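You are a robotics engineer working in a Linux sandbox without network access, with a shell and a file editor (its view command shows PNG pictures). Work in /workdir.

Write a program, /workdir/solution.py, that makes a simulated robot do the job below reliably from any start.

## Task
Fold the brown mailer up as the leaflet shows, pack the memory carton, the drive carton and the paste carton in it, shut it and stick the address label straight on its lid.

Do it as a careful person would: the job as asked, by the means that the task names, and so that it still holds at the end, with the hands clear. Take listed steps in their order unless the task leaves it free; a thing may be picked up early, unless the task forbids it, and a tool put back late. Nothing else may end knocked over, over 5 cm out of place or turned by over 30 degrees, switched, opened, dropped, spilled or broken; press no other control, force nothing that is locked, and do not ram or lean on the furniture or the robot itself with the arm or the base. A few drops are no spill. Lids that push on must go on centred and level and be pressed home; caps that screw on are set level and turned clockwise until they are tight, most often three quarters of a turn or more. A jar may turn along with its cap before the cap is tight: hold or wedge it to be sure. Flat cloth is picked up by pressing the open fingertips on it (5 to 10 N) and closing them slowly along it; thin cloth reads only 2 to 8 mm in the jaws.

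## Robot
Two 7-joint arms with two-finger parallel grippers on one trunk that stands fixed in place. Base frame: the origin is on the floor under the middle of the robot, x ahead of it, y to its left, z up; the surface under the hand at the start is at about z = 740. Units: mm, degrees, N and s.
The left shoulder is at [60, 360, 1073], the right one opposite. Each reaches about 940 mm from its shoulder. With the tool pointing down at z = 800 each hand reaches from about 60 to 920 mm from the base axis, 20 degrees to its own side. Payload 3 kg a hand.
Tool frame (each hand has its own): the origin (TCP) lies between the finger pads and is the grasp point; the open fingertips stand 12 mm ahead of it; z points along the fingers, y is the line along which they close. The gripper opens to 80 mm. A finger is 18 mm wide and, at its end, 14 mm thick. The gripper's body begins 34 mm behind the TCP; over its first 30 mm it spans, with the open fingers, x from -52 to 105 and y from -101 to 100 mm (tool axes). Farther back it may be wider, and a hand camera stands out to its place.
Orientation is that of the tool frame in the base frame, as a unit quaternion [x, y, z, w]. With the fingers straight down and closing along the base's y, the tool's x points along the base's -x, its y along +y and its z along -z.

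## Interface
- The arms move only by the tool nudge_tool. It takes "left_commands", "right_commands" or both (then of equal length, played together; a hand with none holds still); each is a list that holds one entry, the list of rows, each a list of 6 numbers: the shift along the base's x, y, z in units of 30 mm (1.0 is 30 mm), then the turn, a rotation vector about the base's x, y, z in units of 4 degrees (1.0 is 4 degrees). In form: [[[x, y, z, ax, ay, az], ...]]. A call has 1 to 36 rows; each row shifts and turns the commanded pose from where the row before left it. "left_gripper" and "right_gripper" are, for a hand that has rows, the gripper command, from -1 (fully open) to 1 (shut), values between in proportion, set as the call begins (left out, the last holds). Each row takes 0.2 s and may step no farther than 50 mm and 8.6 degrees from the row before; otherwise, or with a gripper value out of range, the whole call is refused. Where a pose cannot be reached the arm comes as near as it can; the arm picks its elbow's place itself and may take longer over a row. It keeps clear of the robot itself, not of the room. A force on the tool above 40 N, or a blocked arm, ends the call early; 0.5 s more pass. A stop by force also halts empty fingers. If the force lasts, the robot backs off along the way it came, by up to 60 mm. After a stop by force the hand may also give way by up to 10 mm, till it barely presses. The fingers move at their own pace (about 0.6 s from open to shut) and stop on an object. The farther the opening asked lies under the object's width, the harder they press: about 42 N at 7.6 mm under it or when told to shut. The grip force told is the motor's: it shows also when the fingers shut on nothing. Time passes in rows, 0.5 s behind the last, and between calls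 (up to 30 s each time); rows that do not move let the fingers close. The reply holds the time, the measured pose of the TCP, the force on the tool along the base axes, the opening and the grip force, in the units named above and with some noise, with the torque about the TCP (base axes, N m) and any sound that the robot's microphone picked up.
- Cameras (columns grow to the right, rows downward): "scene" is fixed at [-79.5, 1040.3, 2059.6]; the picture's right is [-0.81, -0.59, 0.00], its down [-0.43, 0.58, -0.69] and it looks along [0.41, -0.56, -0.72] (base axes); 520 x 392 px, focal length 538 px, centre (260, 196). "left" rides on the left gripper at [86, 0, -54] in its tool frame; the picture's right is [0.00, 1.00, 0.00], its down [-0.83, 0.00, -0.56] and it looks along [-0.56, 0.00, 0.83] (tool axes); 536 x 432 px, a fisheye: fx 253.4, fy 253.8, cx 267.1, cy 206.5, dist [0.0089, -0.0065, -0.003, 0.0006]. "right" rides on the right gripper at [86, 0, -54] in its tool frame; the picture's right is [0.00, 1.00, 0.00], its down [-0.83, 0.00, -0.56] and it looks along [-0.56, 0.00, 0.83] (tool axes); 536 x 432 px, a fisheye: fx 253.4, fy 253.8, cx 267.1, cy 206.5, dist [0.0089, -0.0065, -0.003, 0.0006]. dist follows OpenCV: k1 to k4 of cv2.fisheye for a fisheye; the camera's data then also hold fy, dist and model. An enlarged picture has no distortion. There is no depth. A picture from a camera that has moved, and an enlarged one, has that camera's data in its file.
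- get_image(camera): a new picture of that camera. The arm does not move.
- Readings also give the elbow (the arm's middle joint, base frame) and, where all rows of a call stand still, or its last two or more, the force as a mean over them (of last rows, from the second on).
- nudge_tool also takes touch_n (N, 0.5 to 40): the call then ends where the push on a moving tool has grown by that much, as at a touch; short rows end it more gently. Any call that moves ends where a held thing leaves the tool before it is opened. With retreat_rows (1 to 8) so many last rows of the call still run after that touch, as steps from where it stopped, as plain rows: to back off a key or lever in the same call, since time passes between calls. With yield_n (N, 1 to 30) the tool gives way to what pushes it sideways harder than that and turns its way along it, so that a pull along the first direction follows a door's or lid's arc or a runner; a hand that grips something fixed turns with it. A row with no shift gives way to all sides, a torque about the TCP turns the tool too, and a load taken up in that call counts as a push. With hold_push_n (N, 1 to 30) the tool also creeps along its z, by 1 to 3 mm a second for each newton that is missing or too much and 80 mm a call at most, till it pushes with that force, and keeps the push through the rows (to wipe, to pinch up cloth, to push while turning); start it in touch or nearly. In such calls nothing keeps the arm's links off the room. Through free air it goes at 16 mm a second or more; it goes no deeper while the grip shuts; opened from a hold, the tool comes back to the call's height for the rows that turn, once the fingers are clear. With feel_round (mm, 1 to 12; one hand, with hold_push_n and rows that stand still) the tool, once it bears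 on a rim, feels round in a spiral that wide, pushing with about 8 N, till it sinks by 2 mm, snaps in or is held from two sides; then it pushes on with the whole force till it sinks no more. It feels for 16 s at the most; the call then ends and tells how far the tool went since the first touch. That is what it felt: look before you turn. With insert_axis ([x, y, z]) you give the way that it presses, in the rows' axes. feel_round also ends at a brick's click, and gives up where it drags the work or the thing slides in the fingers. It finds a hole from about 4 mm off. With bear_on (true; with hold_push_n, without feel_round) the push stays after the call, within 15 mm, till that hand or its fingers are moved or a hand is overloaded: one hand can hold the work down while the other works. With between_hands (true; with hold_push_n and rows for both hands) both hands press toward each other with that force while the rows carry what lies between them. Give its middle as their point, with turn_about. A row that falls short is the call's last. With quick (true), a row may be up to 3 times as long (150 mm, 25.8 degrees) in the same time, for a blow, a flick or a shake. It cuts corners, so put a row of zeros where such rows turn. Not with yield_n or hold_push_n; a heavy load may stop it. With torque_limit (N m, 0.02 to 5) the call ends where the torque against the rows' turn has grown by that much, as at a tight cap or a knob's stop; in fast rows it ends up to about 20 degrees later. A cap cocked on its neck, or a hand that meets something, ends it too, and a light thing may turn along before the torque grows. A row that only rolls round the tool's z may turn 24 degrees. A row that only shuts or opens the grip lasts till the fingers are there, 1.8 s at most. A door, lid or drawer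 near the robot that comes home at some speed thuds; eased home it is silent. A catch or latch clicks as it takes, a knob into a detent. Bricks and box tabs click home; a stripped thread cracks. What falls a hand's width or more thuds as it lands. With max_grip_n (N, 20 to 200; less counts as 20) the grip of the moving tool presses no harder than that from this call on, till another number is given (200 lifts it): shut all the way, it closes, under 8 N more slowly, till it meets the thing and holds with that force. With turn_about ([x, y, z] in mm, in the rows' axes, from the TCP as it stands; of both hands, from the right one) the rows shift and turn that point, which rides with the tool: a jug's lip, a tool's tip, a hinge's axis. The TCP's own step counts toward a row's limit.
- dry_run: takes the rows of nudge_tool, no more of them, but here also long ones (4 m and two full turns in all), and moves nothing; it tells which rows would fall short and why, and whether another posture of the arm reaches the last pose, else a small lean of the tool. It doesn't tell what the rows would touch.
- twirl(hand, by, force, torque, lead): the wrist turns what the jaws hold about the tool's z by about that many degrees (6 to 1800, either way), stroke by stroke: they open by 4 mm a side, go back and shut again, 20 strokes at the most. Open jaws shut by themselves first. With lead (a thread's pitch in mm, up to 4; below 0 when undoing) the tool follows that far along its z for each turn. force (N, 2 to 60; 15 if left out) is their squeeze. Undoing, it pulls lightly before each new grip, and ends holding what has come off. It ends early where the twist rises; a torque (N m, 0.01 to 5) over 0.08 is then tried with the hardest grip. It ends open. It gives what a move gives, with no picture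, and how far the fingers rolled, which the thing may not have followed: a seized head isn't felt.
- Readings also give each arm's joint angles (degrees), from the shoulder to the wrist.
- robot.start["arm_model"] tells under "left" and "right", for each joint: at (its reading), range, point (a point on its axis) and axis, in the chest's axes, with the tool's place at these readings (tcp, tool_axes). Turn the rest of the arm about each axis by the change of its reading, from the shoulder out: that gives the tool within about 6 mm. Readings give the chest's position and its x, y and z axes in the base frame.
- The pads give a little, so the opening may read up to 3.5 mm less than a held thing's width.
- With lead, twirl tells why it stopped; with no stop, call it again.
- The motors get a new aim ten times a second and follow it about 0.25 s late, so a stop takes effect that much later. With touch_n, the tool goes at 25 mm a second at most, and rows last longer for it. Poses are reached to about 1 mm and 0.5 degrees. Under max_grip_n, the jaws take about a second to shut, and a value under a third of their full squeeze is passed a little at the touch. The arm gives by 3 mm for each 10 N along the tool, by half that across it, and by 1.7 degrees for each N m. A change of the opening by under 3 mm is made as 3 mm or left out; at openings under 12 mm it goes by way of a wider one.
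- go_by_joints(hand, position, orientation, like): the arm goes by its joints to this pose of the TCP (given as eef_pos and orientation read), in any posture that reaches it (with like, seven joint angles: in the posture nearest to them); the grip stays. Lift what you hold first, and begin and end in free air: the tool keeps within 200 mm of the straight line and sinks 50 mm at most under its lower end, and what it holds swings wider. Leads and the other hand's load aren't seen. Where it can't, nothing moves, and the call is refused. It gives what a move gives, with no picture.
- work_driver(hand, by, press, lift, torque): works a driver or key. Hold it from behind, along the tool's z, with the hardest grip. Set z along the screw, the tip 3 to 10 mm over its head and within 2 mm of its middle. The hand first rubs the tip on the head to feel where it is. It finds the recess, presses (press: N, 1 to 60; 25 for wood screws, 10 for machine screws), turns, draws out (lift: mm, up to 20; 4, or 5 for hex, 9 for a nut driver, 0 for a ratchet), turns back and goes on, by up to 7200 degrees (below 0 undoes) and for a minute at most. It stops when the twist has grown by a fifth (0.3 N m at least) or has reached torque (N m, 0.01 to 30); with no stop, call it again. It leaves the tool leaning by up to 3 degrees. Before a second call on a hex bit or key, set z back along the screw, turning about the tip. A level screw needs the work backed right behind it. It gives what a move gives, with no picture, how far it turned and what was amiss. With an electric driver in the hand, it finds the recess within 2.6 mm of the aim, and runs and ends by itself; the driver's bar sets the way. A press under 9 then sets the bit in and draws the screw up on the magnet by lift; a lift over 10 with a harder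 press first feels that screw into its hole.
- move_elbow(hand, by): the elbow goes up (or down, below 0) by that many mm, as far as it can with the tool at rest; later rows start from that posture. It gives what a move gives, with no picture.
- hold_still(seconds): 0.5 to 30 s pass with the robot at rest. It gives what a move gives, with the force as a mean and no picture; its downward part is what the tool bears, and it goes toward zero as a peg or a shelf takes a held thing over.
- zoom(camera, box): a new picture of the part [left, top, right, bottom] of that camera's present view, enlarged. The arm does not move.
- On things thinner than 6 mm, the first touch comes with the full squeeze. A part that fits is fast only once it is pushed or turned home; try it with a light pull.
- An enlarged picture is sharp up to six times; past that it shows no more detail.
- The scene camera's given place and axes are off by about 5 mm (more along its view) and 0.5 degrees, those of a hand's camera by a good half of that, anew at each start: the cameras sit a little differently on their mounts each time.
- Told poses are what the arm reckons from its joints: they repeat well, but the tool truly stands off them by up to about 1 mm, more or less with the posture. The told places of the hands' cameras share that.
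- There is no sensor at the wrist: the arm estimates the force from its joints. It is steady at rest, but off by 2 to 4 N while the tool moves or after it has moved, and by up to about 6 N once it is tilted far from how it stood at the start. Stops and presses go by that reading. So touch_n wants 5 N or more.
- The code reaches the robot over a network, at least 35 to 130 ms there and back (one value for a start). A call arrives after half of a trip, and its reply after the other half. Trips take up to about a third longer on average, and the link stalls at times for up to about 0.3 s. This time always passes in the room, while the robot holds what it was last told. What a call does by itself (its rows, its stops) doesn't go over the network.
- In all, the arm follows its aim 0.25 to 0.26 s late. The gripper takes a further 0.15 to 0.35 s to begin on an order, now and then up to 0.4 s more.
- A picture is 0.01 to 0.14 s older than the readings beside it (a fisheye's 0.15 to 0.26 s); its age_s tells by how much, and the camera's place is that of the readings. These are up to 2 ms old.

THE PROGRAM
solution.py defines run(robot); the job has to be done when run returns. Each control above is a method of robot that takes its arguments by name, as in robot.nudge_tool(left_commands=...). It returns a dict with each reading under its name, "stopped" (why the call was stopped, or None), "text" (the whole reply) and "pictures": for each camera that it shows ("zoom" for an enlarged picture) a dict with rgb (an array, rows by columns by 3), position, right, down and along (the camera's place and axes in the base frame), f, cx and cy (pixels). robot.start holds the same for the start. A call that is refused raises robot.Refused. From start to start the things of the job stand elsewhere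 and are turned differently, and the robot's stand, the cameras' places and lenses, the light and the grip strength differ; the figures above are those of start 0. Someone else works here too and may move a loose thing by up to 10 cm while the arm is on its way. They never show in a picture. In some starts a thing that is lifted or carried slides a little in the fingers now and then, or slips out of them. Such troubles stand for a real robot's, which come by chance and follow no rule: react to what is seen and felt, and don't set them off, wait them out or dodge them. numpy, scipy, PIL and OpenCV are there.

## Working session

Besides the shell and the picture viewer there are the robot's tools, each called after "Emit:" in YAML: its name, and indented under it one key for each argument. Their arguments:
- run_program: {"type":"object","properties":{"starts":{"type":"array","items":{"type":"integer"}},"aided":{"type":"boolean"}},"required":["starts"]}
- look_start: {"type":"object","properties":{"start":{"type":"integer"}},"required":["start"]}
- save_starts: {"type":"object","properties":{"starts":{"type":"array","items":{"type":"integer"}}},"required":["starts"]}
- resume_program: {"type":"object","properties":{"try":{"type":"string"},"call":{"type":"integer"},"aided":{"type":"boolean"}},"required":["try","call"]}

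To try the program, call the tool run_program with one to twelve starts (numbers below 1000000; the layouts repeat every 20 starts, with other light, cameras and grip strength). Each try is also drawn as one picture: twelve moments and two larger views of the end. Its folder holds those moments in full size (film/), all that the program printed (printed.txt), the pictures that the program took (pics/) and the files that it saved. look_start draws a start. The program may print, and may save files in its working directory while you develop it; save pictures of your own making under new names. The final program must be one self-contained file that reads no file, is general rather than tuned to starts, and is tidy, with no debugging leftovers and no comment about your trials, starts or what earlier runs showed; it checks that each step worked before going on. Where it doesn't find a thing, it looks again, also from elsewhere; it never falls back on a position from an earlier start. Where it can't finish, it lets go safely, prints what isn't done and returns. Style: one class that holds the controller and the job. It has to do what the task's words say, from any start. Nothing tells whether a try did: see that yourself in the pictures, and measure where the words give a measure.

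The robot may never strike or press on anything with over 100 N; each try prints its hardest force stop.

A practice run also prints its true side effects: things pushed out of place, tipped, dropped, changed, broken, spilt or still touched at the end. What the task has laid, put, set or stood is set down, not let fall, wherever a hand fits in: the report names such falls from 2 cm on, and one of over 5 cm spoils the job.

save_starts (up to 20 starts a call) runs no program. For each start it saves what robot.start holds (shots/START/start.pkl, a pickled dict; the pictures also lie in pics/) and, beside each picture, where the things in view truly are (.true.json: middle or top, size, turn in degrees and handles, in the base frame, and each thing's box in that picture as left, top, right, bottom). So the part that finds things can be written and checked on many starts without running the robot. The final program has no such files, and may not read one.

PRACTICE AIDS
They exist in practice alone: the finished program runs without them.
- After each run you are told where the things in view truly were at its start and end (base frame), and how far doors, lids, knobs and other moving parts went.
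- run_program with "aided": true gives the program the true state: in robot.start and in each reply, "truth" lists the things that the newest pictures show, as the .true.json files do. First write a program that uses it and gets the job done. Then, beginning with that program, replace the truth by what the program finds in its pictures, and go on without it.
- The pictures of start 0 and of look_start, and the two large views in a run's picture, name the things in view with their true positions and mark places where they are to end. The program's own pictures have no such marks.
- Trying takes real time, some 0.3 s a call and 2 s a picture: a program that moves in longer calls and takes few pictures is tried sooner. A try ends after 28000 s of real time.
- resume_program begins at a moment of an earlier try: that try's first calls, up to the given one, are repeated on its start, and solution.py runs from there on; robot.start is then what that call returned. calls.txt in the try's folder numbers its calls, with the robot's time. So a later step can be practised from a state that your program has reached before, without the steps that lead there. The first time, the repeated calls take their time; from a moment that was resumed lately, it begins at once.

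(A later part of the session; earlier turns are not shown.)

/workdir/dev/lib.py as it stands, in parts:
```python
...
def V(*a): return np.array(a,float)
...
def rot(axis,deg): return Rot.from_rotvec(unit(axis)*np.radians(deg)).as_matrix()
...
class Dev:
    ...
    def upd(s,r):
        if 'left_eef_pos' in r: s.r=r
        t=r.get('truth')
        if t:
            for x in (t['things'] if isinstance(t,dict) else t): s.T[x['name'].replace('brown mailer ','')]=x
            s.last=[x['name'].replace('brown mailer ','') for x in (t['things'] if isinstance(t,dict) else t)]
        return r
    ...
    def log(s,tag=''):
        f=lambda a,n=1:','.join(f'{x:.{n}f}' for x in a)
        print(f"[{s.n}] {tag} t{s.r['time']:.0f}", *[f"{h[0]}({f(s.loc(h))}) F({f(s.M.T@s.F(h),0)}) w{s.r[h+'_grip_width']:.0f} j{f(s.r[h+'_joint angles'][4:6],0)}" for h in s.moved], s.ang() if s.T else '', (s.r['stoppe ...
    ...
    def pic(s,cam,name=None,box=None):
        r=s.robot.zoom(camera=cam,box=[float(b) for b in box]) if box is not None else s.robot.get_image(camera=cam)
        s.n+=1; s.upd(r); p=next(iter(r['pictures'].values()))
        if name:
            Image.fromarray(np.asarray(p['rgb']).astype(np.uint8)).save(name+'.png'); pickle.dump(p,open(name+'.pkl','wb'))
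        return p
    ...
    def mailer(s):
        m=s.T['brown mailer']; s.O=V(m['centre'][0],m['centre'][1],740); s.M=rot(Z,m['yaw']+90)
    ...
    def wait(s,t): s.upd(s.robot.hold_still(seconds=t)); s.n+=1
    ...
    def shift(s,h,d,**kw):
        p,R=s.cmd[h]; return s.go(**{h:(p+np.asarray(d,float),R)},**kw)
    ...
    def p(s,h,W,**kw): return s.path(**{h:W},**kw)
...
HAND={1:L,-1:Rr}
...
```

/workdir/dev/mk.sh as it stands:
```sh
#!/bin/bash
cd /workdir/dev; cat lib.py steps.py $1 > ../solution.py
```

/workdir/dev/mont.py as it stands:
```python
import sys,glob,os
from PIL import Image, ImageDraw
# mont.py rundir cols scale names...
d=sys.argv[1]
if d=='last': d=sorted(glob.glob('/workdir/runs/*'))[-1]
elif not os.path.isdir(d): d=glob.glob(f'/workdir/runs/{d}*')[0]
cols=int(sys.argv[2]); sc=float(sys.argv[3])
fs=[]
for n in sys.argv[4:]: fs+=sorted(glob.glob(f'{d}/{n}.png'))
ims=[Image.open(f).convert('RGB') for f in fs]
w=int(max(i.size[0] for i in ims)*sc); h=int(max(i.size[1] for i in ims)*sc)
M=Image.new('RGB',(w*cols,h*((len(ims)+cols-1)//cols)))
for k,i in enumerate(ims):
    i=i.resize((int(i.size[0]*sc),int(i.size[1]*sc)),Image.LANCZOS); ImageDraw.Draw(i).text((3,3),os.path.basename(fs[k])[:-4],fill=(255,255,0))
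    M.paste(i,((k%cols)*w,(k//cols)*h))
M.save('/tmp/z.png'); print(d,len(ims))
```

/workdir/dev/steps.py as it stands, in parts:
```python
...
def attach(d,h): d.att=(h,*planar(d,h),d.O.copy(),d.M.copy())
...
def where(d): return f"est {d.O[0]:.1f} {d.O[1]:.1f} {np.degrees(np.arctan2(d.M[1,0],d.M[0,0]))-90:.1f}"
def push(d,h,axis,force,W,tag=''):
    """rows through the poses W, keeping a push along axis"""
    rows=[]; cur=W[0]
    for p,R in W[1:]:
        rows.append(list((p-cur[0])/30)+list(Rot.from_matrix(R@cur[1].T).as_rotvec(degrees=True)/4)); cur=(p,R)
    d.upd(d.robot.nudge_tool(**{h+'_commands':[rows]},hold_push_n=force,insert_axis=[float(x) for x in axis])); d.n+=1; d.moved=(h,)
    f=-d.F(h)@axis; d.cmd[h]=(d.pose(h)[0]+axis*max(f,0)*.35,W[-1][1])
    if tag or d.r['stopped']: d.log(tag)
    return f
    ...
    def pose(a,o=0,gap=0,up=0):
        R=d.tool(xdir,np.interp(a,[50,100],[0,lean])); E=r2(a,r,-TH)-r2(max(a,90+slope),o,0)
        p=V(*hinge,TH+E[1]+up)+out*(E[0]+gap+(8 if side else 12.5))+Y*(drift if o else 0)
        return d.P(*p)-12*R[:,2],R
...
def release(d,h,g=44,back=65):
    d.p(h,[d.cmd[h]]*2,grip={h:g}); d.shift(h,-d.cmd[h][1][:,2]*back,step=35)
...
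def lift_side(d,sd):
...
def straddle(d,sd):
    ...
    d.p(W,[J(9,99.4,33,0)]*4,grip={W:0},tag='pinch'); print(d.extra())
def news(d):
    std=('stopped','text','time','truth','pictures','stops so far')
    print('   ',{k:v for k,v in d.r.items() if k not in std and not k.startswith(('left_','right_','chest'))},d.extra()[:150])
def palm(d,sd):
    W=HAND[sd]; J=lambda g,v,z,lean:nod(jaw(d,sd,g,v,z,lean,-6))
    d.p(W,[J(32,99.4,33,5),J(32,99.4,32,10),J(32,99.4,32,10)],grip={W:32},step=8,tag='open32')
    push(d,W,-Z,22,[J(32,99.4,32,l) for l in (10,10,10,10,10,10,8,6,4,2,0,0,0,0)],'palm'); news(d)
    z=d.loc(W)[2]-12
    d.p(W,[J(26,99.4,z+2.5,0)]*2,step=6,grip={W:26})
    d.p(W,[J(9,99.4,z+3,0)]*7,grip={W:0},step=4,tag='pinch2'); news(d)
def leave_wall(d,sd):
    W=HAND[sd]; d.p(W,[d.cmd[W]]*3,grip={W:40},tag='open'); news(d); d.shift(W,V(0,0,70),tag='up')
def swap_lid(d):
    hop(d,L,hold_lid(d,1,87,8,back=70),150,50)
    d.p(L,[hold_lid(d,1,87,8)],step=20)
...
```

View /tmp/z.png

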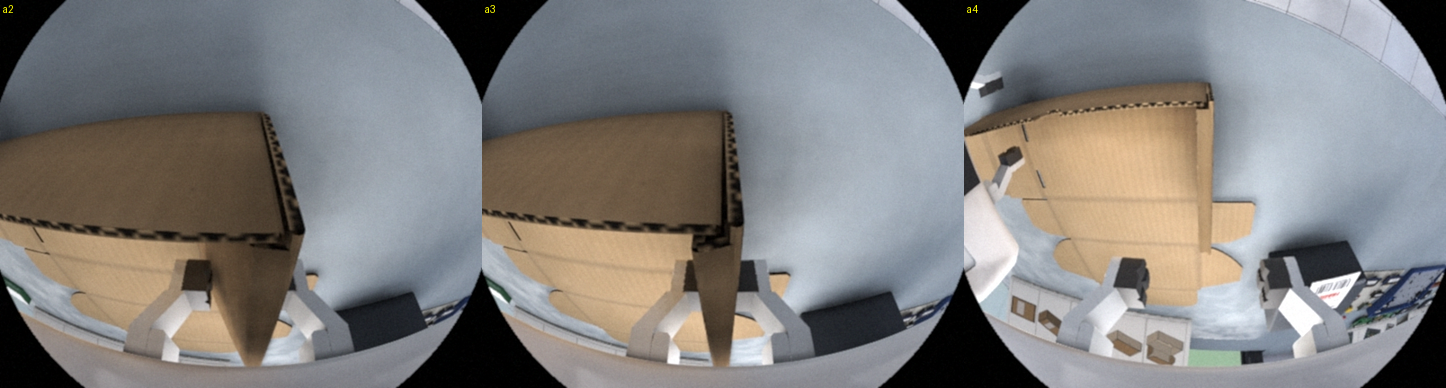

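```bash
cd /workdir && python - <<'EOF'
s=open('dev/steps.py').read()
a=s.index('def news(d):'); b=s.index('def palm(d,sd):')
s=s[:a]+'''def news(d):
    names=[l.split(':')[0] for l in d.r['text'].split('\\n')]; seen=d.__dict__.setdefault('seen',set())
    new=[l[:120] for l,n in zip(d.r['text'].split('\\n'),names) if n not in seen or 'click' in l]; first=not seen; seen.update(names)
    if new and not first: print('    NEW',new)
def seat(d,sd):
    W=HAND[sd]
    push(d,W,-Z,24,[d.cmd[W]]*10,'seat'); news(d)
    d.p(W,[d.cmd[W]]*4,grip={W:13},tag='open13'); news(d)
    d.p(W,[d.cmd[W]]*3,grip={W:30},tag='open30'); news(d)
    d.shift(W,Z*12,step=4,tag='eased'); news(d)
    return d.T[('left' if sd>0 else 'right')+' inner wall']['now']+d.T[('left' if sd>0 else 'right')+' wall top']['now']>170
'''+s[b:]
open('dev/steps.py','w').write(s)
EOF
cat > dev/e31.py <<'EOF'
def run(robot):
    d=Dev(robot); d.O=V(481.3,74.5,740); d.M=rot(Z,0.3); attach(d,Rr); d.wait(.5); news(d); print(d.r['text'][-420:])
    if not seat(d,1):
        palm(d,1)
        if not seat(d,1): return
    leave_wall(d,1); d.pic(L,'a')
    d.mailer(); swap_lid(d); d.pic('scene','s')
    lift_side(d,-1); print('CALL',d.n); straddle(d,-1); news(d)
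    if not seat(d,-1): palm(d,-1); seat(d,-1)
    leave_wall(d,-1)
    release(d,L,50,70); d.pic(Rr,'b'); d.log('end'); d.wait(5); d.log()
EOF
dev/mk.sh e31.py
```

```text
(no output)
```

Emit:
resume_program:
  try: "060_start11"
  call: 160
  aided: true

```text
start 11: the program ran to its end; ended at 297 s after 13 calls; force stops 0; side effects: parcel lid is still touched; parcel flap is still touched; parcel right dust is still touched; parcel left inner is still touched; picture: runs/062_start11/film.png
truly, at the start (base frame, mm): brown mailer middle [428.0, 93.0, 741.0], turned -80.0 degrees; memory carton middle [384.0, -212.0, 748.0], turned 17.0 degrees; brown mailer inside top [431.0, 93.0, 743.0], turned -80.0 degrees; drive carton middle [577.0, -258.0, 748.0], turned 14.0 degrees; paste carton middle [723.0, -181.0, 748.0], turned 47.0 degrees; address label middle [685.0, 341.0, 815.0], turned -119.0 degrees; brown mailer left back ear middle [493.0, 227.0, 741.0], turned to 0.0 degrees (shut 90.0, open 0.0); brown mailer back wall middle [517.0, 109.0, 741.0], turned to -0.0 degrees (shut 90.0, open 0.0); brown mailer left outer wall middle [404.0, 223.0, 741.0], turned to -0.0 degrees (shut 90.0, open 0.0); brown mailer left lid wing middle [584.0, 235.0, 741.0], turned to 0.0 degrees (shut 90.0, open 0.0); brown mailer lid middle [604.0, 125.0, 741.0], turned to -0.0 degrees (shut 90.0, open 0.0); brown mailer left wall top middle [397.0, 260.0, 741.0], turned to 0.0 degrees (shut 90.0, open 0.0); brown mailer left inner wall middle [390.0, 296.0, 741.0], turned to 0.0 degrees (shut 90.0, open 0.0); brown mailer left front ear middle [318.0, 194.0, 741.0], turned to -0.0 degrees (shut 90.0, open 0.0); brown mailer front wall middle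 [339.0, 76.0, 741.0], turned to 0.0 degrees (shut 90.0, open 0.0); brown mailer right back ear middle [537.0, -9.0, 741.0], turned to 0.0 degrees (shut 90.0, open 0.0)
truly, at the end (base frame, mm): brown mailer middle [481.0, 72.0, 741.0], turned -89.0 degrees; memory carton middle [384.0, -212.0, 748.0], turned 17.0 degrees; brown mailer inside top [485.0, 72.0, 743.0], turned -89.0 degrees; drive carton middle [577.0, -258.0, 748.0], turned 14.0 degrees; address label middle [685.0, 341.0, 815.0], turned -119.0 degrees; brown mailer left outer wall middle [480.0, 171.0, 776.0], turned to 88.9 degrees (shut 90.0, open 0.0); brown mailer left inner wall middle [480.0, 156.0, 780.0], turned to 95.8 degrees (shut 90.0, open 0.0); brown mailer left wall top middle [480.0, 169.0, 811.0], turned to 68.5 degrees (shut 90.0, open 0.0); brown mailer left front ear middle [446.0, 167.0, 776.0], turned to 89.4 degrees (shut 90.0, open 0.0); brown mailer right lid wing middle [533.0, -39.0, 864.0], turned to 3.6 degrees (shut 90.0, open 0.0); brown mailer tuck flap middle [521.0, 73.0, 948.0], turned to -0.0 degrees (shut 90.0, open 0.0); brown mailer lid middle [533.0, 73.0, 864.0], turned to 9.9 degrees (shut 90.0, open 0.0); brown mailer front wall middle [422.0, 72.0, 775.0], turned to 85.7 degrees (shut 90.0, open 0.0); brown mailer back wall middle [539.0, 73.0, 776.0], turned to 88.0 degrees (shut 90.0, open 0.0); brown mailer right back ear middle [515.0, -24.0, 775.0], turned to 86.0 degrees (shut 90.0, open 0.0); brown mailer right front ear middle [449.0, -23.0, 776.0], turned to 90.2 degrees (shut 90.0, open 0.0)
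truly, parts that move: brown mailer left back ear turns from 90 (shut) to 0 (open) degrees: 0 at the start, 0 to 0 on the way, 0 at the end; brown mailer back wall turns from 90 (shut) to 0 (open) degrees: -0 at the start, -0 to 88 on the way, 88 at the end; brown mailer left outer wall turns from 90 (shut) to 0 (open) degrees: -0 at the start, -0 to 90.6 on the way, 88.9 at the end; brown mailer left lid wing turns from 90 (shut) to 0 (open) degrees: 0 at the start, 0 to 0 on the way, 0 at the end; brown mailer lid turns from 90 (shut) to 0 (open) degrees: -0 at the start, -0 to 10.3 on the way, 9.9 at the end; brown mailer left wall top turns from 90 (shut) to 0 (open) degrees: 0 at the start, 0 to 90.8 on the way, 68.5 at the end; brown mailer left inner wall turns from 90 (shut) to 0 (open) degrees: 0 at the start, 0 to 125.7 on the way, 95.8 at the end; brown mailer left front ear turns from 90 (shut) to 0 (open) degrees: -0 at the start, -0 to 93.4 on the way, 89.4 at the end
ientation: [0.651, -0.606, -0.277, -0.364]
right_contact_force: [0.8, 1.7, 9.1]
right_mean force: [0.97, 2.05, 9.2]
right_wrist_torque: [0.11, 0.17, -0.13]
right_grip_width: 2.8
right_finger_force: 24.8
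right_joint angles: [-41.3, 53.6, 74.2, 136.5, 26.7, 0.1, -108.7]
right_elbow: [313.9, -476.9, 1242.2]
chest position: [-0.2, -0.1, 1073.0]
chest axes: [[1.0, 0.0, 0.0002], [0.0, 1.0, -0.0001], [-0.0002, 0.0001, 1.0]]
[2] seat t275 l(-5.1,94.8,44.9) F(-6,4,25) w9 j-70,20 BW=88 FW=86 LFE=90 LIW=120 LOW=90 LWT=60 L=10 RBE=86 RFE=90 RLW=2 | M [481, 74, 741] -90 t0  
    NEW ["left joints allow a turn about the tool's z of: [290.0, -40.0]"]
  !! 3 left err 9.0 0.4 
[3] open13 t277 l(-5.1,94.1,45.2) F(-1,-3,-0) w13 j-70,20 BW=88 FW=86 LFE=90 LIW=122 LOW=90 LWT=53 L=10 RBE=86 RFE=90 RLW=2 | M [481, 74, 742] -90 t0  
[4] open30 t279 l(-5.2,94.0,45.3) F(-1,-2,-0) w30 j-70,20 BW=88 FW=86 LFE=89 LIW=116 LOW=89 LWT=47 L=10 RBE=86 RFE=90 RLW=2 | M [481, 74, 742] -90 t0  
  !! 5 left err 8.9 0.0 
[5] eased t280 l(-6.0,94.5,48.4) F(-1,-2,-2) w30 j-72,22 BW=88 FW=86 LFE=89 LIW=117 LOW=89 LWT=46 L=10 RBE=86 RFE=90 RLW=2 | M [481, 74, 742] -90 t0  
[6] open32 t282 l(-5.5,86.9,46.5) F(-1,4,-0) w31 j-79,18 BW=88 FW=86 LFE=89 LIW=108 LOW=88 LWT=42 L=10 RBE=86 RFE=90 RLW=2 | M [481, 73, 741] -90 t0  
[7] palm t285 l(-5.1,86.4,38.4) F(-5,11,24) w30 j-77,28 BW=88 FW=86 LFE=93 LIW=71 LOW=91 LWT=91 L=10 RBE=86 RFE=90 RLW=3 | M [481, 73, 741] -90 t0  
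  !! 9 left err 2.7 0.7 
[9] pinch2 t290 l(-6.3,92.3,42.0) F(-0,0,-2) w9 j-79,30 BW=88 FW=86 LFE=90 LIW=112 LOW=90 LWT=68 L=10 RBE=86 RFE=90 RLW=4 | M [481, 72, 742] -89 t0  
[10] seat t292 l(-6.1,92.1,41.5) F(-5,4,25) w9 j-80,30 BW=88 FW=86 LFE=90 LIW=111 LOW=90 LWT=69 L=10 RBE=86 RFE=90 RLW=4 | M [481, 72, 741] -89 t0  
  !! 11 left err 8.6 0.4 
[11] open13 t294 l(-5.7,92.5,41.4) F(-1,-2,3) w13 j-80,30 BW=88 FW=86 LFE=90 LIW=109 LOW=90 LWT=68 L=10 RBE=86 RFE=90 RLW=4 | M [481, 72, 741] -89 t0  
[12] open30 t296 l(-5.9,92.7,41.2) F(-0,-0,2) w30 j-80,30 BW=88 FW=86 LFE=89 LIW=97 LOW=90 LWT=69 L=10 RBE=86 RFE=90 RLW=4 | M [481, 72, 741] -89 t0  
  !! 13 left err 9.6 0.6 
[13] eased t297 l(-6.6,92.3,43.8) F(-1,-1,-1) w30 j-80,30 BW=88 FW=86 LFE=89 LIW=96 LOW=89 LWT=69 L=10 RBE=86 RFE=90 RLW=4 | M [481, 72, 742] -89 t0
```

```bash
cd /workdir && python - <<'EOF'
s=open('dev/steps.py').read()
s=s.replace("def push(d,h,axis,force,W,tag=''):","def push(d,h,axis,force,W,tag='',grip=None):")
s=s.replace("d.upd(d.robot.nudge_tool(**{h+'_commands':[rows]},hold_push_n=force,","d.upd(d.robot.nudge_tool(**{h+'_commands':[rows]},**({} if grip is None else {h+'_gripper':1-grip/40}),hold_push_n=force,")
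a=s.index('def seat(d,sd):'); b=s.index('def palm(d,sd):')
s=s[:a]+'''def seat(d,sd):
    W=HAND[sd]
    push(d,W,-Z,20,[d.cmd[W]]*7,'seat'); news(d)
    p,R=d.pose(W); d.cmd[W]=p,R
    d.p(W,[(p-Z*6,R)]+[(p-Z*9,R)]*4,grip={W:12.5},tag='open13'); news(d)
    d.p(W,[d.cmd[W]]*3,grip={W:30},tag='open30'); news(d)
    d.p(W,[(d.pose(W)[0]+Z*6,R)],step=4,tag='eased'); news(d)
    return d.T[('left' if sd>0 else 'right')+' inner wall']['now']+d.T[('left' if sd>0 else 'right')+' wall top']['now']>170
'''+s[b:]
open('dev/steps.py','w').write(s)
EOF
sed -i "s/; print(d.r\['text'\]\[-420:\])//" dev/e31.py; dev/mk.sh e31.py
```

```text
(no output)
```

Emit:
resume_program:
  try: "060_start11"
  call: 160
  aided: true

```text
start 11: the program ran to its end; ended at 372 s after 59 calls; force stops 0; side effects: none; picture: runs/063_start11/film.png
truly, at the start (base frame, mm): brown mailer middle [428.0, 93.0, 741.0], turned -80.0 degrees; memory carton middle [384.0, -212.0, 748.0], turned 17.0 degrees; brown mailer inside top [431.0, 93.0, 743.0], turned -80.0 degrees; drive carton middle [577.0, -258.0, 748.0], turned 14.0 degrees; paste carton middle [723.0, -181.0, 748.0], turned 47.0 degrees; address label middle [685.0, 341.0, 815.0], turned -119.0 degrees; brown mailer left back ear middle [493.0, 227.0, 741.0], turned to 0.0 degrees (shut 90.0, open 0.0); brown mailer back wall middle [517.0, 109.0, 741.0], turned to -0.0 degrees (shut 90.0, open 0.0); brown mailer left outer wall middle [404.0, 223.0, 741.0], turned to -0.0 degrees (shut 90.0, open 0.0); brown mailer left lid wing middle [584.0, 235.0, 741.0], turned to 0.0 degrees (shut 90.0, open 0.0); brown mailer lid middle [604.0, 125.0, 741.0], turned to -0.0 degrees (shut 90.0, open 0.0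); brown mailer left wall top middle [397.0, 260.0, 741.0], turned to 0.0 degrees (shut 90.0, open 0.0); brown mailer left inner wall middle [390.0, 296.0, 741.0], turned to 0.0 degrees (shut 90.0, open 0.0); brown mailer left front ear middle [318.0, 194.0, 741.0], turned to -0.0 degrees (shut 90.0, open 0.0); brown mailer front wall middle [339.0, 76.0, 741.0], turned to 0.0 degrees (shut 90.0, open 0.0); brown mailer right back ear middle [537.0, -9.0, 741.0], turned to 0.0 degrees (shut 90.0, open 0.0)
truly, at the end (base frame, mm): brown mailer middle [484.0, 73.0, 741.0], turned -90.0 degrees; memory carton middle [384.0, -212.0, 748.0], turned 17.0 degrees; brown mailer inside top [488.0, 73.0, 743.0], turned -90.0 degrees; drive carton middle [577.0, -258.0, 748.0], turned 14.0 degrees; paste carton middle [723.0, -181.0, 748.0], turned 47.0 degrees; address label middle [685.0, 341.0, 815.0], turned -119.0 degrees; brown mailer right wall top middle [484.0, -22.0, 810.0], turned to 89.3 degrees (shut 90.0, open 0.0); brown mailer right inner wall middle [484.0, -19.0, 776.0], turned to 90.1 degrees (shut 90.0, open 0.0); brown mailer right outer wall middle [484.0, -26.0, 776.0], turned to 89.6 degrees (shut 90.0, open 0.0); brown mailer right lid wing middle [541.0, -39.0, 864.0], turned to 1.9 degrees (shut 90.0, open 0.0); brown mailer right front ear middle [452.0, -22.0, 774.0], turned to 89.5 degrees (shut 90.0, open 0.0); brown mailer right back ear middle [515.0, -22.0, 774.0], turned to 89.5 degrees (shut 90.0, open 0.0); brown mailer left lid wing middle [542.0, 185.0, 864.0], turned to 0.1 degrees (shut 90.0, open 0.0); brown mailer lid middle [542.0, 73.0, 864.0], turned to -0.6 degrees (shut 90.0, open 0.0); brown mailer front wall middle [427.0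, 73.0, 775.0], turned to 89.4 degrees (shut 90.0, open 0.0); brown mailer back wall middle [541.0, 73.0, 776.0], turned to 89.6 degrees (shut 90.0, open 0.0)
truly, parts that move: brown mailer left back ear turns from 90 (shut) to 0 (open) degrees: 0 at the start, 0 to 0 on the way, 0 at the end; brown mailer back wall turns from 90 (shut) to 0 (open) degrees: -0 at the start, -0 to 89.8 on the way, 89.6 at the end; brown mailer left outer wall turns from 90 (shut) to 0 (open) degrees: -0 at the start, -0 to 90.5 on the way, 89.6 at the end; brown mailer left lid wing turns from 90 (shut) to 0 (open) degrees: 0 at the start, -1.6 to 1.8 on the way, 0.1 at the end; brown mailer lid turns from 90 (shut) to 0 (open) degrees: -0 at the start, -0.7 to 10.2 on the way, -0.6 at the end; brown mailer left wall top turns from 90 (shut) to 0 (open) degrees: 0 at the start, 0 to 90.8 on the way, 89.4 at the end; brown mailer left inner wall turns from 90 (shut) to 0 (open) degrees: 0 at the start, 0 to 125.7 on the way, 89.9 at the end; brown mailer left front ear turns from 90 (shut) to 0 (open) degrees: -0 at the start, -0 to 90 on the way, 89.5 at the end
,4) w59 j111,41 LIW=90 LOW=90 LWT=90 RBE=87 RFE=90 RIW=90 RLW=2 ROW=65 RWT=6 | M [484, 74, 741] -90 t0  
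[45] s2 t348 r(-6.5,-92.6,76.4) F(1,-2,0) w58 j103,25 BW=89 FW=88 LWT=89 RBE=90 RFE=90 RIW=80 RLW=2 ROW=90 RWT=5 | M [484, 74, 741] -90 t0  
[46] s3 t350 r(-5.8,-74.4,71.4) F(1,-8,6) w60 j57,16 BW=89 FW=88 LWT=89 RBE=90 RFE=90 RIW=95 RLW=2 ROW=90 RWT=7 | M [484, 75, 741] -90 t0  
[47] s5 t351 r(-5.8,-79.3,50.6) F(0,-4,5) w41 j42,22 BW=89 FW=88 LWT=89 RBE=90 RFE=90 RIW=128 RLW=2 ROW=90 RWT=9 | M [485, 77, 741] -91 t0  
[48] s6 t353 r(-5.8,-88.9,47.6) F(4,-8,6) w21 j44,21 BW=89 FW=88 LWT=89 RBE=90 RFE=90 RIW=135 RLW=2 ROW=90 RWT=25 | M [485, 76, 741] -91 t0  
  STOP 49 stopped in row 3 (right hand): the held thing left the tool; the commanded pose is now the measured one
[49] pinch t354 r(-6.6,-95.1,45.6) F(0,-4,4) w12 j44,21 BW=89 FW=88 LWT=89 RBE=90 RFE=90 RIW=129 RLW=2 ROW=90 RWT=43 | M [484, 75, 742] -90 t0 stopped in row 3 (right hand): the held thing left the tool; the comma 

    NEW ["right joints allow a turn about the tool's z of: [120.0, -290.0]", 'stopped in row 3 (right hand): the held thing left the tool; the commanded pose is now the measured one']
[50] seat t356 r(-6.3,-96.5,44.6) F(-3,-8,19) w9 j44,20 BW=89 FW=88 LWT=89 RBE=90 RFE=90 RIW=122 RLW=2 ROW=90 RWT=58 | M [484, 75, 742] -90 t0  
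  !! 51 right err 3.6 0.3 heard: click, click
[51] open13 t357 r(-6.4,-94.1,38.3) F(-5,-5,25) w15 j45,20 BW=89 FW=89 LWT=89 RBE=90 RFE=90 RIW=90 RLW=2 ROW=90 RWT=91 | M [484, 75, 742] -90 t0  heard: click, click
    NEW ['heard: click, click']
[52] open30 t360 r(-6.9,-95.2,38.9) F(0,1,1) w30 j44,20 BW=90 FW=89 LWT=89 RBE=90 RFE=90 RIW=90 RLW=2 ROW=90 RWT=89 | M [484, 73, 742] -90 t0  
[53] eased t361 r(-6.6,-94.9,38.9) F(-0,-1,7) w30 j45,20 BW=90 FW=89 LWT=89 RBE=90 RFE=90 RIW=90 RLW=2 ROW=90 RWT=89 | M [484, 73, 742] -90 t0  
  !! 54 right err 5.9 0.2 
[54] open t363 r(-6.8,-94.7,39.0) F(1,-1,0) w40 j45,20 BW=90 FW=89 LWT=89 RBE=90 RFE=90 RIW=90 RLW=2 ROW=90 RWT=89 | M [484, 73, 742] -90 t0  
  !! 55 right err 3.9 0.0 
[55] up t364 r(-7.3,-95.6,105.2) F(-0,1,-1) w40 j34,26 BW=90 FW=89 LWT=89 RBE=90 RFE=90 RIW=90 RLW=2 ROW=90 RWT=89 | M [484, 73, 742] -90 t0  
  !! 56 left err 2.8 0.2 
[58] end t366 l(61.1,137.7,210.3) F(-2,-0,-2) w50 j-45,43 BW=90 FW=89 RBE=90 RFE=90 RIW=90 RLW=2 ROW=90 RWT=89 | M [484, 73, 741] -90 t0  
[59]  t372 l(61.1,137.8,210.6) F(-1,1,0) w50 j-44,43 BW=90 FW=89 RBE=90 RFE=90 RIW=90 RLW=2 ROW=90 RWT=89 | M [484, 73, 741] -90 t0
```

```bash
cd /workdir && head -32 runs/063_start11/printed.txt | cut -c1-175; python dev/mont.py 063 3 0.9 a b s
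```

```text
[2] seat t274 l(-5.1,94.8,45.0) F(-6,4,21) w9 j-69,20 BW=88 FW=86 LFE=90 LIW=120 LOW=90 LWT=60 L=10 RBE=86 RFE=90 RLW=3 | M [481, 74, 741] -90 t0  
    NEW ["left joints allow a turn about the tool's z of: [290.0, -40.0]"]
  !! 3 left err 2.9 0.4 heard: click, click
[3] open13 t276 l(-5.1,93.2,38.4) F(-4,-1,29) w13 j-72,22 BW=89 FW=88 LFE=90 LIW=90 LOW=90 LWT=91 L=9 RBE=86 RFE=90 RLW=2 | M [481, 74, 741] -90 t0  heard: click, click
    NEW ['heard: click, click']
[4] open30 t278 l(-5.2,93.4,38.8) F(-1,-1,-1) w30 j-72,22 BW=89 FW=88 LFE=90 LIW=90 LOW=90 LWT=90 L=9 RBE=86 RFE=90 RLW=2 | M [481, 74, 742] -90 t0  
[5] eased t279 l(-5.0,93.5,38.7) F(1,-3,10) w30 j-75,23 BW=89 FW=88 LFE=90 LIW=90 LOW=90 LWT=90 L=9 RBE=86 RFE=90 RLW=2 | M [481, 74, 741] -90 t0  
  !! 6 left err 5.7 0.2 
[6] open t281 l(-5.6,93.5,39.1) F(-1,0,-1) w40 j-76,23 BW=89 FW=88 LFE=90 LIW=90 LOW=90 LWT=90 L=9 RBE=86 RFE=90 RLW=2 | M [481, 74, 742] -90 t0  
  !! 7 left err 4.6 0.0 
[7] up t282 l(-5.4,95.9,105.2) F(-2,1,-1) w40 j-60,27 BW=89 FW=88 LFE=90 LIW=90 LOW=90 LWT=90 L=9 RBE=86 RFE=90 RLW=2 | M [481, 74, 742] -90 t0  
[12] left corner t290 l(50.5,83.9,169.3) F(-2,-0,-2) w3 j-56,29 BW=89 LFE=90 LIW=90 LLW=2 LOW=90 LWT=90 L=7 RBE=86 RFE=90 | M [485, 74, 742] -91 t0  
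  !! 13 right err 2.6 1.3 
[15] seated t295 l(61.6,83.2,169.6) F(-2,1,9) w3 j-50,34 BW=90 LFE=90 LIW=90 LOW=90 LWT=90 RBE=86 RFE=90 RLW=17 | M [484, 73, 742] -90 t0  
  !! 16 right err 3.6 1.2 
[16] unfold t298 r(99.1,-132.2,147.7) F(0,-1,0) w44 j24,17 BW=90 LFE=90 LIW=90 LOW=90 LWT=90 RBE=86 RFE=90 RLW=-19 | M [487, 71, 742] -88 t0  
[17] off t299 r(61.7,-180.2,185.5) F(3,0,-0) w44 j27,21 BW=90 LFE=90 LIW=90 LOW=90 LWT=90 RBE=86 RLW=2 | M [484, 72, 742] -90 t0  
dz0.6 e-0.7,-0.7 F8 r1.2
[25] lift t312 r(-0.9,-233.7,61.4) F(-1,-4,1) w0 j14,20 LIW=90 LOW=90 LWT=90 RBE=86 RFE=90 RIW=30 RLW=2 RWT=15 | M [485, 76, 741] -90 t0  
[29] lift2 t318 r(-0.2,-225.0,65.8) F(0,-3,3) w0 j14,20 LIW=90 LOW=90 LWT=90 RBE=86 RFE=90 RIW=37 RLW=2 ROW=4 RWT=14 | M [485, 75, 741] -90 t0  
[30] arc t320 r(0.2,-160.9,69.2) F(-0,-1,2) w0 j12,24 LIW=90 LOW=90 LWT=90 RBE=86 RFE=90 RIW=106 RLW=2 ROW=2 RWT=12 | M [485, 75, 741] -90 t0  
[32] free t323 r(-0.3,-235.0,84.7) F(1,1,0) w0 j11,22 LIW=90 LOW=90 LWT=90 RBE=86 RFE=90 RIW=56 RLW=2 | M [485, 75, 742] -90 t0  
[34] insert t326 r(-0.4,-194.1,53.2) F(1,-1,0) w45 j87,10 LIW=90 LOW=90 LWT=90 RBE=86 RFE=90 RIW=56 RLW=2 | M [485, 75, 742] -90 t0  
[36] grasp t329 r(-0.3,-195.6,53.4) F(1,-2,2) w3 j86,10 LIW=90 LOW=90 LWT=90 RBE=86 RFE=90 RIW=62 RLW=2 ROW=2 RWT=3 | M [484, 75, 742] -90 t0  
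[37] carry50 t331 r(-0.3,-137.9,111.6) F(2,-4,4) w3 j3,29 LIW=90 LOW=90 LWT=90 RBE=86 RFE=90 RIW=48 RLW=2 ROW=51 RWT=2 | M [484, 75, 742] -90 t0  
[38] carry t333 r(-0.3,-75.2,123.3) F(2,-4,3) w3 j-4,52 BW=89 FW=88 LWT=90 RBE=90 RFE=90 RIW=28 RLW=2 ROW=90 | M [484, 75, 741] -90 t0  
[42] rest t342 r(-0.1,-135.9,158.9) F(2,2,1) w58 j-1,31 LIW=90 LOW=90 LWT=90 RBE=86 RFE=90 RIW=44 RLW=2 ROW=48 | M [484, 75, 742] -90 t0  
CALL 42
[44] s1 t347 r(-6.1,-137.8,67.4) F(3,-3,4) w59 j111,41 LIW=90 LOW=90 LWT=90 RBE=87 RFE=90 RIW=90 RLW=2 ROW=65 RWT=6 | M [484, 74, 741] -90 t0  
[45] s2 t348 r(-6.5,-92.6,76.4) F(1,-2,0) w58 j103,25 BW=89 FW=88 LWT=89 RBE=90 RFE=90 RIW=80 RLW=2 ROW=90 RWT=5 | M [484, 74, 741] -90 t0  
[46] s3 t350 r(-5.8,-74.4,71.4) F(1,-8,6) w60 j57,16 BW=89 FW=88 LWT=89 RBE=90 RFE=90 RIW=95 RLW=2 ROW=90 RWT=7 | M [484, 75, 741] -90 t0  
[47] s5 t351 r(-5.8,-79.3,50.6) F(0,-4,5) w41 j42,22 BW=89 FW=88 LWT=89 RBE=90 RFE=90 RIW=128 RLW=2 ROW=90 RWT=9 | M [485, 77, 741] -91 t0  
/workdir/runs/063_start11 3
```

View /tmp/z.png

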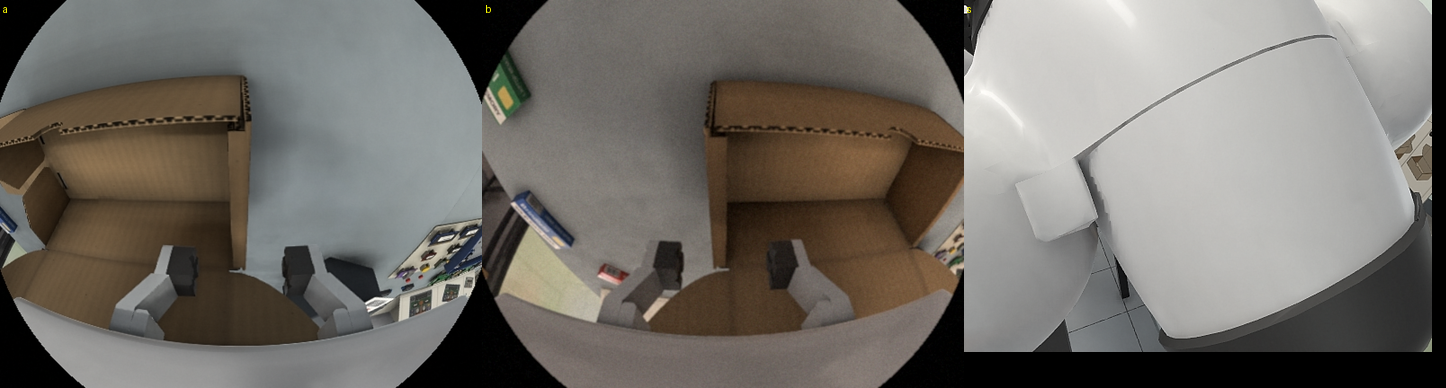

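```bash
cd /workdir && python - <<'EOF'
import json,glob
for s in (11,3):
    seen={}
    for f in sorted(glob.glob(f'shots/{s}/pics/*.true.json')):
        t=json.load(open(f)); t=t['things'] if isinstance(t,dict) else t
        for x in t: seen[x['name']]=x
    for n in ('address label','label feeder','memory carton','brown mailer'):
        if n in seen: print(s,seen[n])
EOF
cat dev/layouts.py | head -30; cat dev/vis.py; ls runs/00[1-9]*/*.png | tr '\n' ' '
```

```text
11 {'name': 'address label', 'centre': [685.0, 341.0, 815.0], 'size': [60.0, 85.0, 0.0], 'yaw': -119.0, 'tilt': 0, 'foot_top_z': [814.0, 816.0], 'box': [254, 124, 286, 134]}
11 {'name': 'memory carton', 'centre': [384.0, -212.0, 748.0], 'size': [85.0, 46.0, 16.0], 'yaw': 17.0, 'tilt': 0, 'foot_top_z': [740.0, 756.0], 'box': [225, 311, 282, 362]}
11 {'name': 'brown mailer', 'centre': [428.0, 93.0, 741.0], 'size': [196.0, 113.0, 3.0], 'yaw': -80.0, 'tilt': 0, 'foot_top_z': [740.0, 743.0], 'box': [171, 197, 262, 263]}
3 {'name': 'address label', 'centre': [485.0, 377.0, 815.0], 'size': [60.0, 85.0, 0.0], 'yaw': -118.0, 'tilt': 0, 'foot_top_z': [814.0, 816.0], 'box': [164, 285, 236, 345]}
3 {'name': 'label feeder', 'centre': [521.0, 359.0, 777.0], 'size': [120.0, 118.0, 75.0], 'yaw': -118.0, 'tilt': 0, 'foot_top_z': [740.0, 815.0], 'box': [122, 257, 232, 373]}
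3 {'name': 'memory carton', 'centre': [406.0, -164.0, 748.0], 'size': [85.0, 46.0, 16.0], 'yaw': 23.0, 'tilt': 0, 'foot_top_z': [740.0, 756.0], 'box': [275, 120, 318, 143]}
3 {'name': 'brown mailer', 'centre': [383.0, 79.0, 741.0], 'size': [196.0, 113.0, 3.0], 'yaw': -120.0, 'tilt': 0, 'foot_top_z': [740.0, 743.0], 'box': [237, 173, 347, 258]}
import json,glob,sys,numpy as np
from PIL import Image,ImageDraw
sys.path.insert(0,'/workdir/dev')
import geo,pickle
from vis import project
import cv2
def truth(s):
    T={}
    for f in glob.glob(f'/workdir/shots/{s}/pics/*.true.json'):
        t=json.load(open(f))
        for x in (t['things'] if isinstance(t,dict) else t): T[x['name']]=x
    return T
def poly(x):
    a=np.radians(x['yaw']); w,h=x['size'][0]/2,x['size'][1]/2
    return [(x['centre'][0]+i*w*np.cos(a)-j*h*np.sin(a),x['centre'][1]+i*w*np.sin(a)+j*h*np.cos(a)) for i,j in((1,1),(1,-1),(-1,-1),(-1,1))]
if __name__=='__main__':
    sc=3.6; W,H=int(1150/sc),int(950/sc); M=Image.new('RGB',(W*5,H*4))
    for s in range(20):
        st=pickle.load(open(f'/workdir/shots/{s}/start.pkl','rb')); T=truth(s)
        ys,xs=np.meshgrid(620-np.arange(W)*sc,1100-np.arange(H)*sc); P=np.stack([xs,ys,np.full_like(xs,740)],-1)
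        def warp(n):
            c=st['pictures'][n]; u,v=project(c,P); return cv2.remap(np.asarray(c['rgb']).astype(np.uint8),u.astype(np.float32),v.astype(np.float32),cv2.INTER_LINEAR)
        im=Image.fromarray(np.where((ys>0)[...,None],warp('left'),warp('right'))); d=ImageDraw.Draw(im)
        px=lambda p:[((620-y)/sc,(1100-x)/sc) for x,y in p]
        for n,c in (('label feeder','yellow'),('address label','white'),('memory carton','lime'),('drive carton','cyan'),('paste carton','red')):
            if n in T: d.polygon(px(poly(T[n])),outline=c)
        m=T['brown mailer']; R=geo.rot(geo.Z,m['yaw']+90)[:2,:2]
        for n,v in geo.PAN.items(): d.polygon(px([R@np.array(p)+m['centre'][:2] for p in v[3]]),outline='orange')
        d.text((3,3),f"{s} ({m['centre'][0]:.0f},{m['centre'][1]:.0f}) {m['yaw']+90:.0f}",fill='red'); M.paste(im,((s%5)*W,(s//5)*H))
    M.save('/tmp/z.png')
import numpy as np, pickle, cv2
from PIL import Image
def project(p,P):
    d=np.asarray(P,float)-np.array(p['position']); x=d@np.array(p['right']); y=d@np.array(p['down']); z=d@np.array(p['along'])
    if p.get('model')=='fisheye':
        r=np.hypot(x,y)+1e-9; t=np.arctan2(r,z); k=p['dist']; t2=t*t
        td=t*(1+t2*(k[0]+t2*(k[1]+t2*(k[2]+t2*k[3]))))
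        return p['cx']+p['f']*td*x/r, p['cy']+p['fy']*td*y/r
    return p['cx']+p['f']*x/z, p['cy']+p.get('fy',p['f'])*y/z
def ortho(p,O,A,B,ra,rb,res):
    a=np.arange(ra[0],ra[1],res); b=np.arange(rb[0],rb[1],res)
    P=O+a[None,:,None]*A+b[:,None,None]*B
    u,v=project(p,P)
    return cv2.remap(np.asarray(p['rgb']).astype(np.uint8),(u-.5).astype(np.float32),(v-.5).astype(np.float32),cv2.INTER_LINEAR)
runs/002_start14/b_scene.png runs/002_start14/c_zoom.png runs/002_start14/d_zoom.png runs/002_start14/e_zoom.png runs/002_start14/f_zoom.png runs/002_start14/film.png runs/002_start14/g_zoom.png runs/002_start14/h_zoom.png runs/002_start14/i_zoom.png runs/003_start5/film.png runs/003_start5/g0.png runs/003_start5/g1.png runs/003_start5/g2.png runs/003_start5/g3.png runs/003_start5/g4.png runs/003_start5/g5.png runs/003_start5/leaf.png runs/003_start5/leaf0.png runs/003_start5/leaf1.png runs/003_start5/leaf2.png runs/003_start5/leaf3.png runs/003_start5/leaf4.png runs/003_start5/top.png runs/003_start5/top0.png runs/003_start5/top1.png runs/003_start5/top2.png runs/003_start5/top3.png runs/003_start5/top4.png runs/004_start14/a0.png runs/004_start14/a1.png runs/004_start14/a2.png runs/004_start14/a3.png runs/004_start14/a4.png runs/004_start14/b.png runs/004_start14/film.png runs/005_start14/a4.png runs/005_start14/film.png runs/006_start5/a0.png runs/006_start5/film.png runs/007_start5/film.png runs/008_start5/film.png runs/009_start5/film.png 
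```

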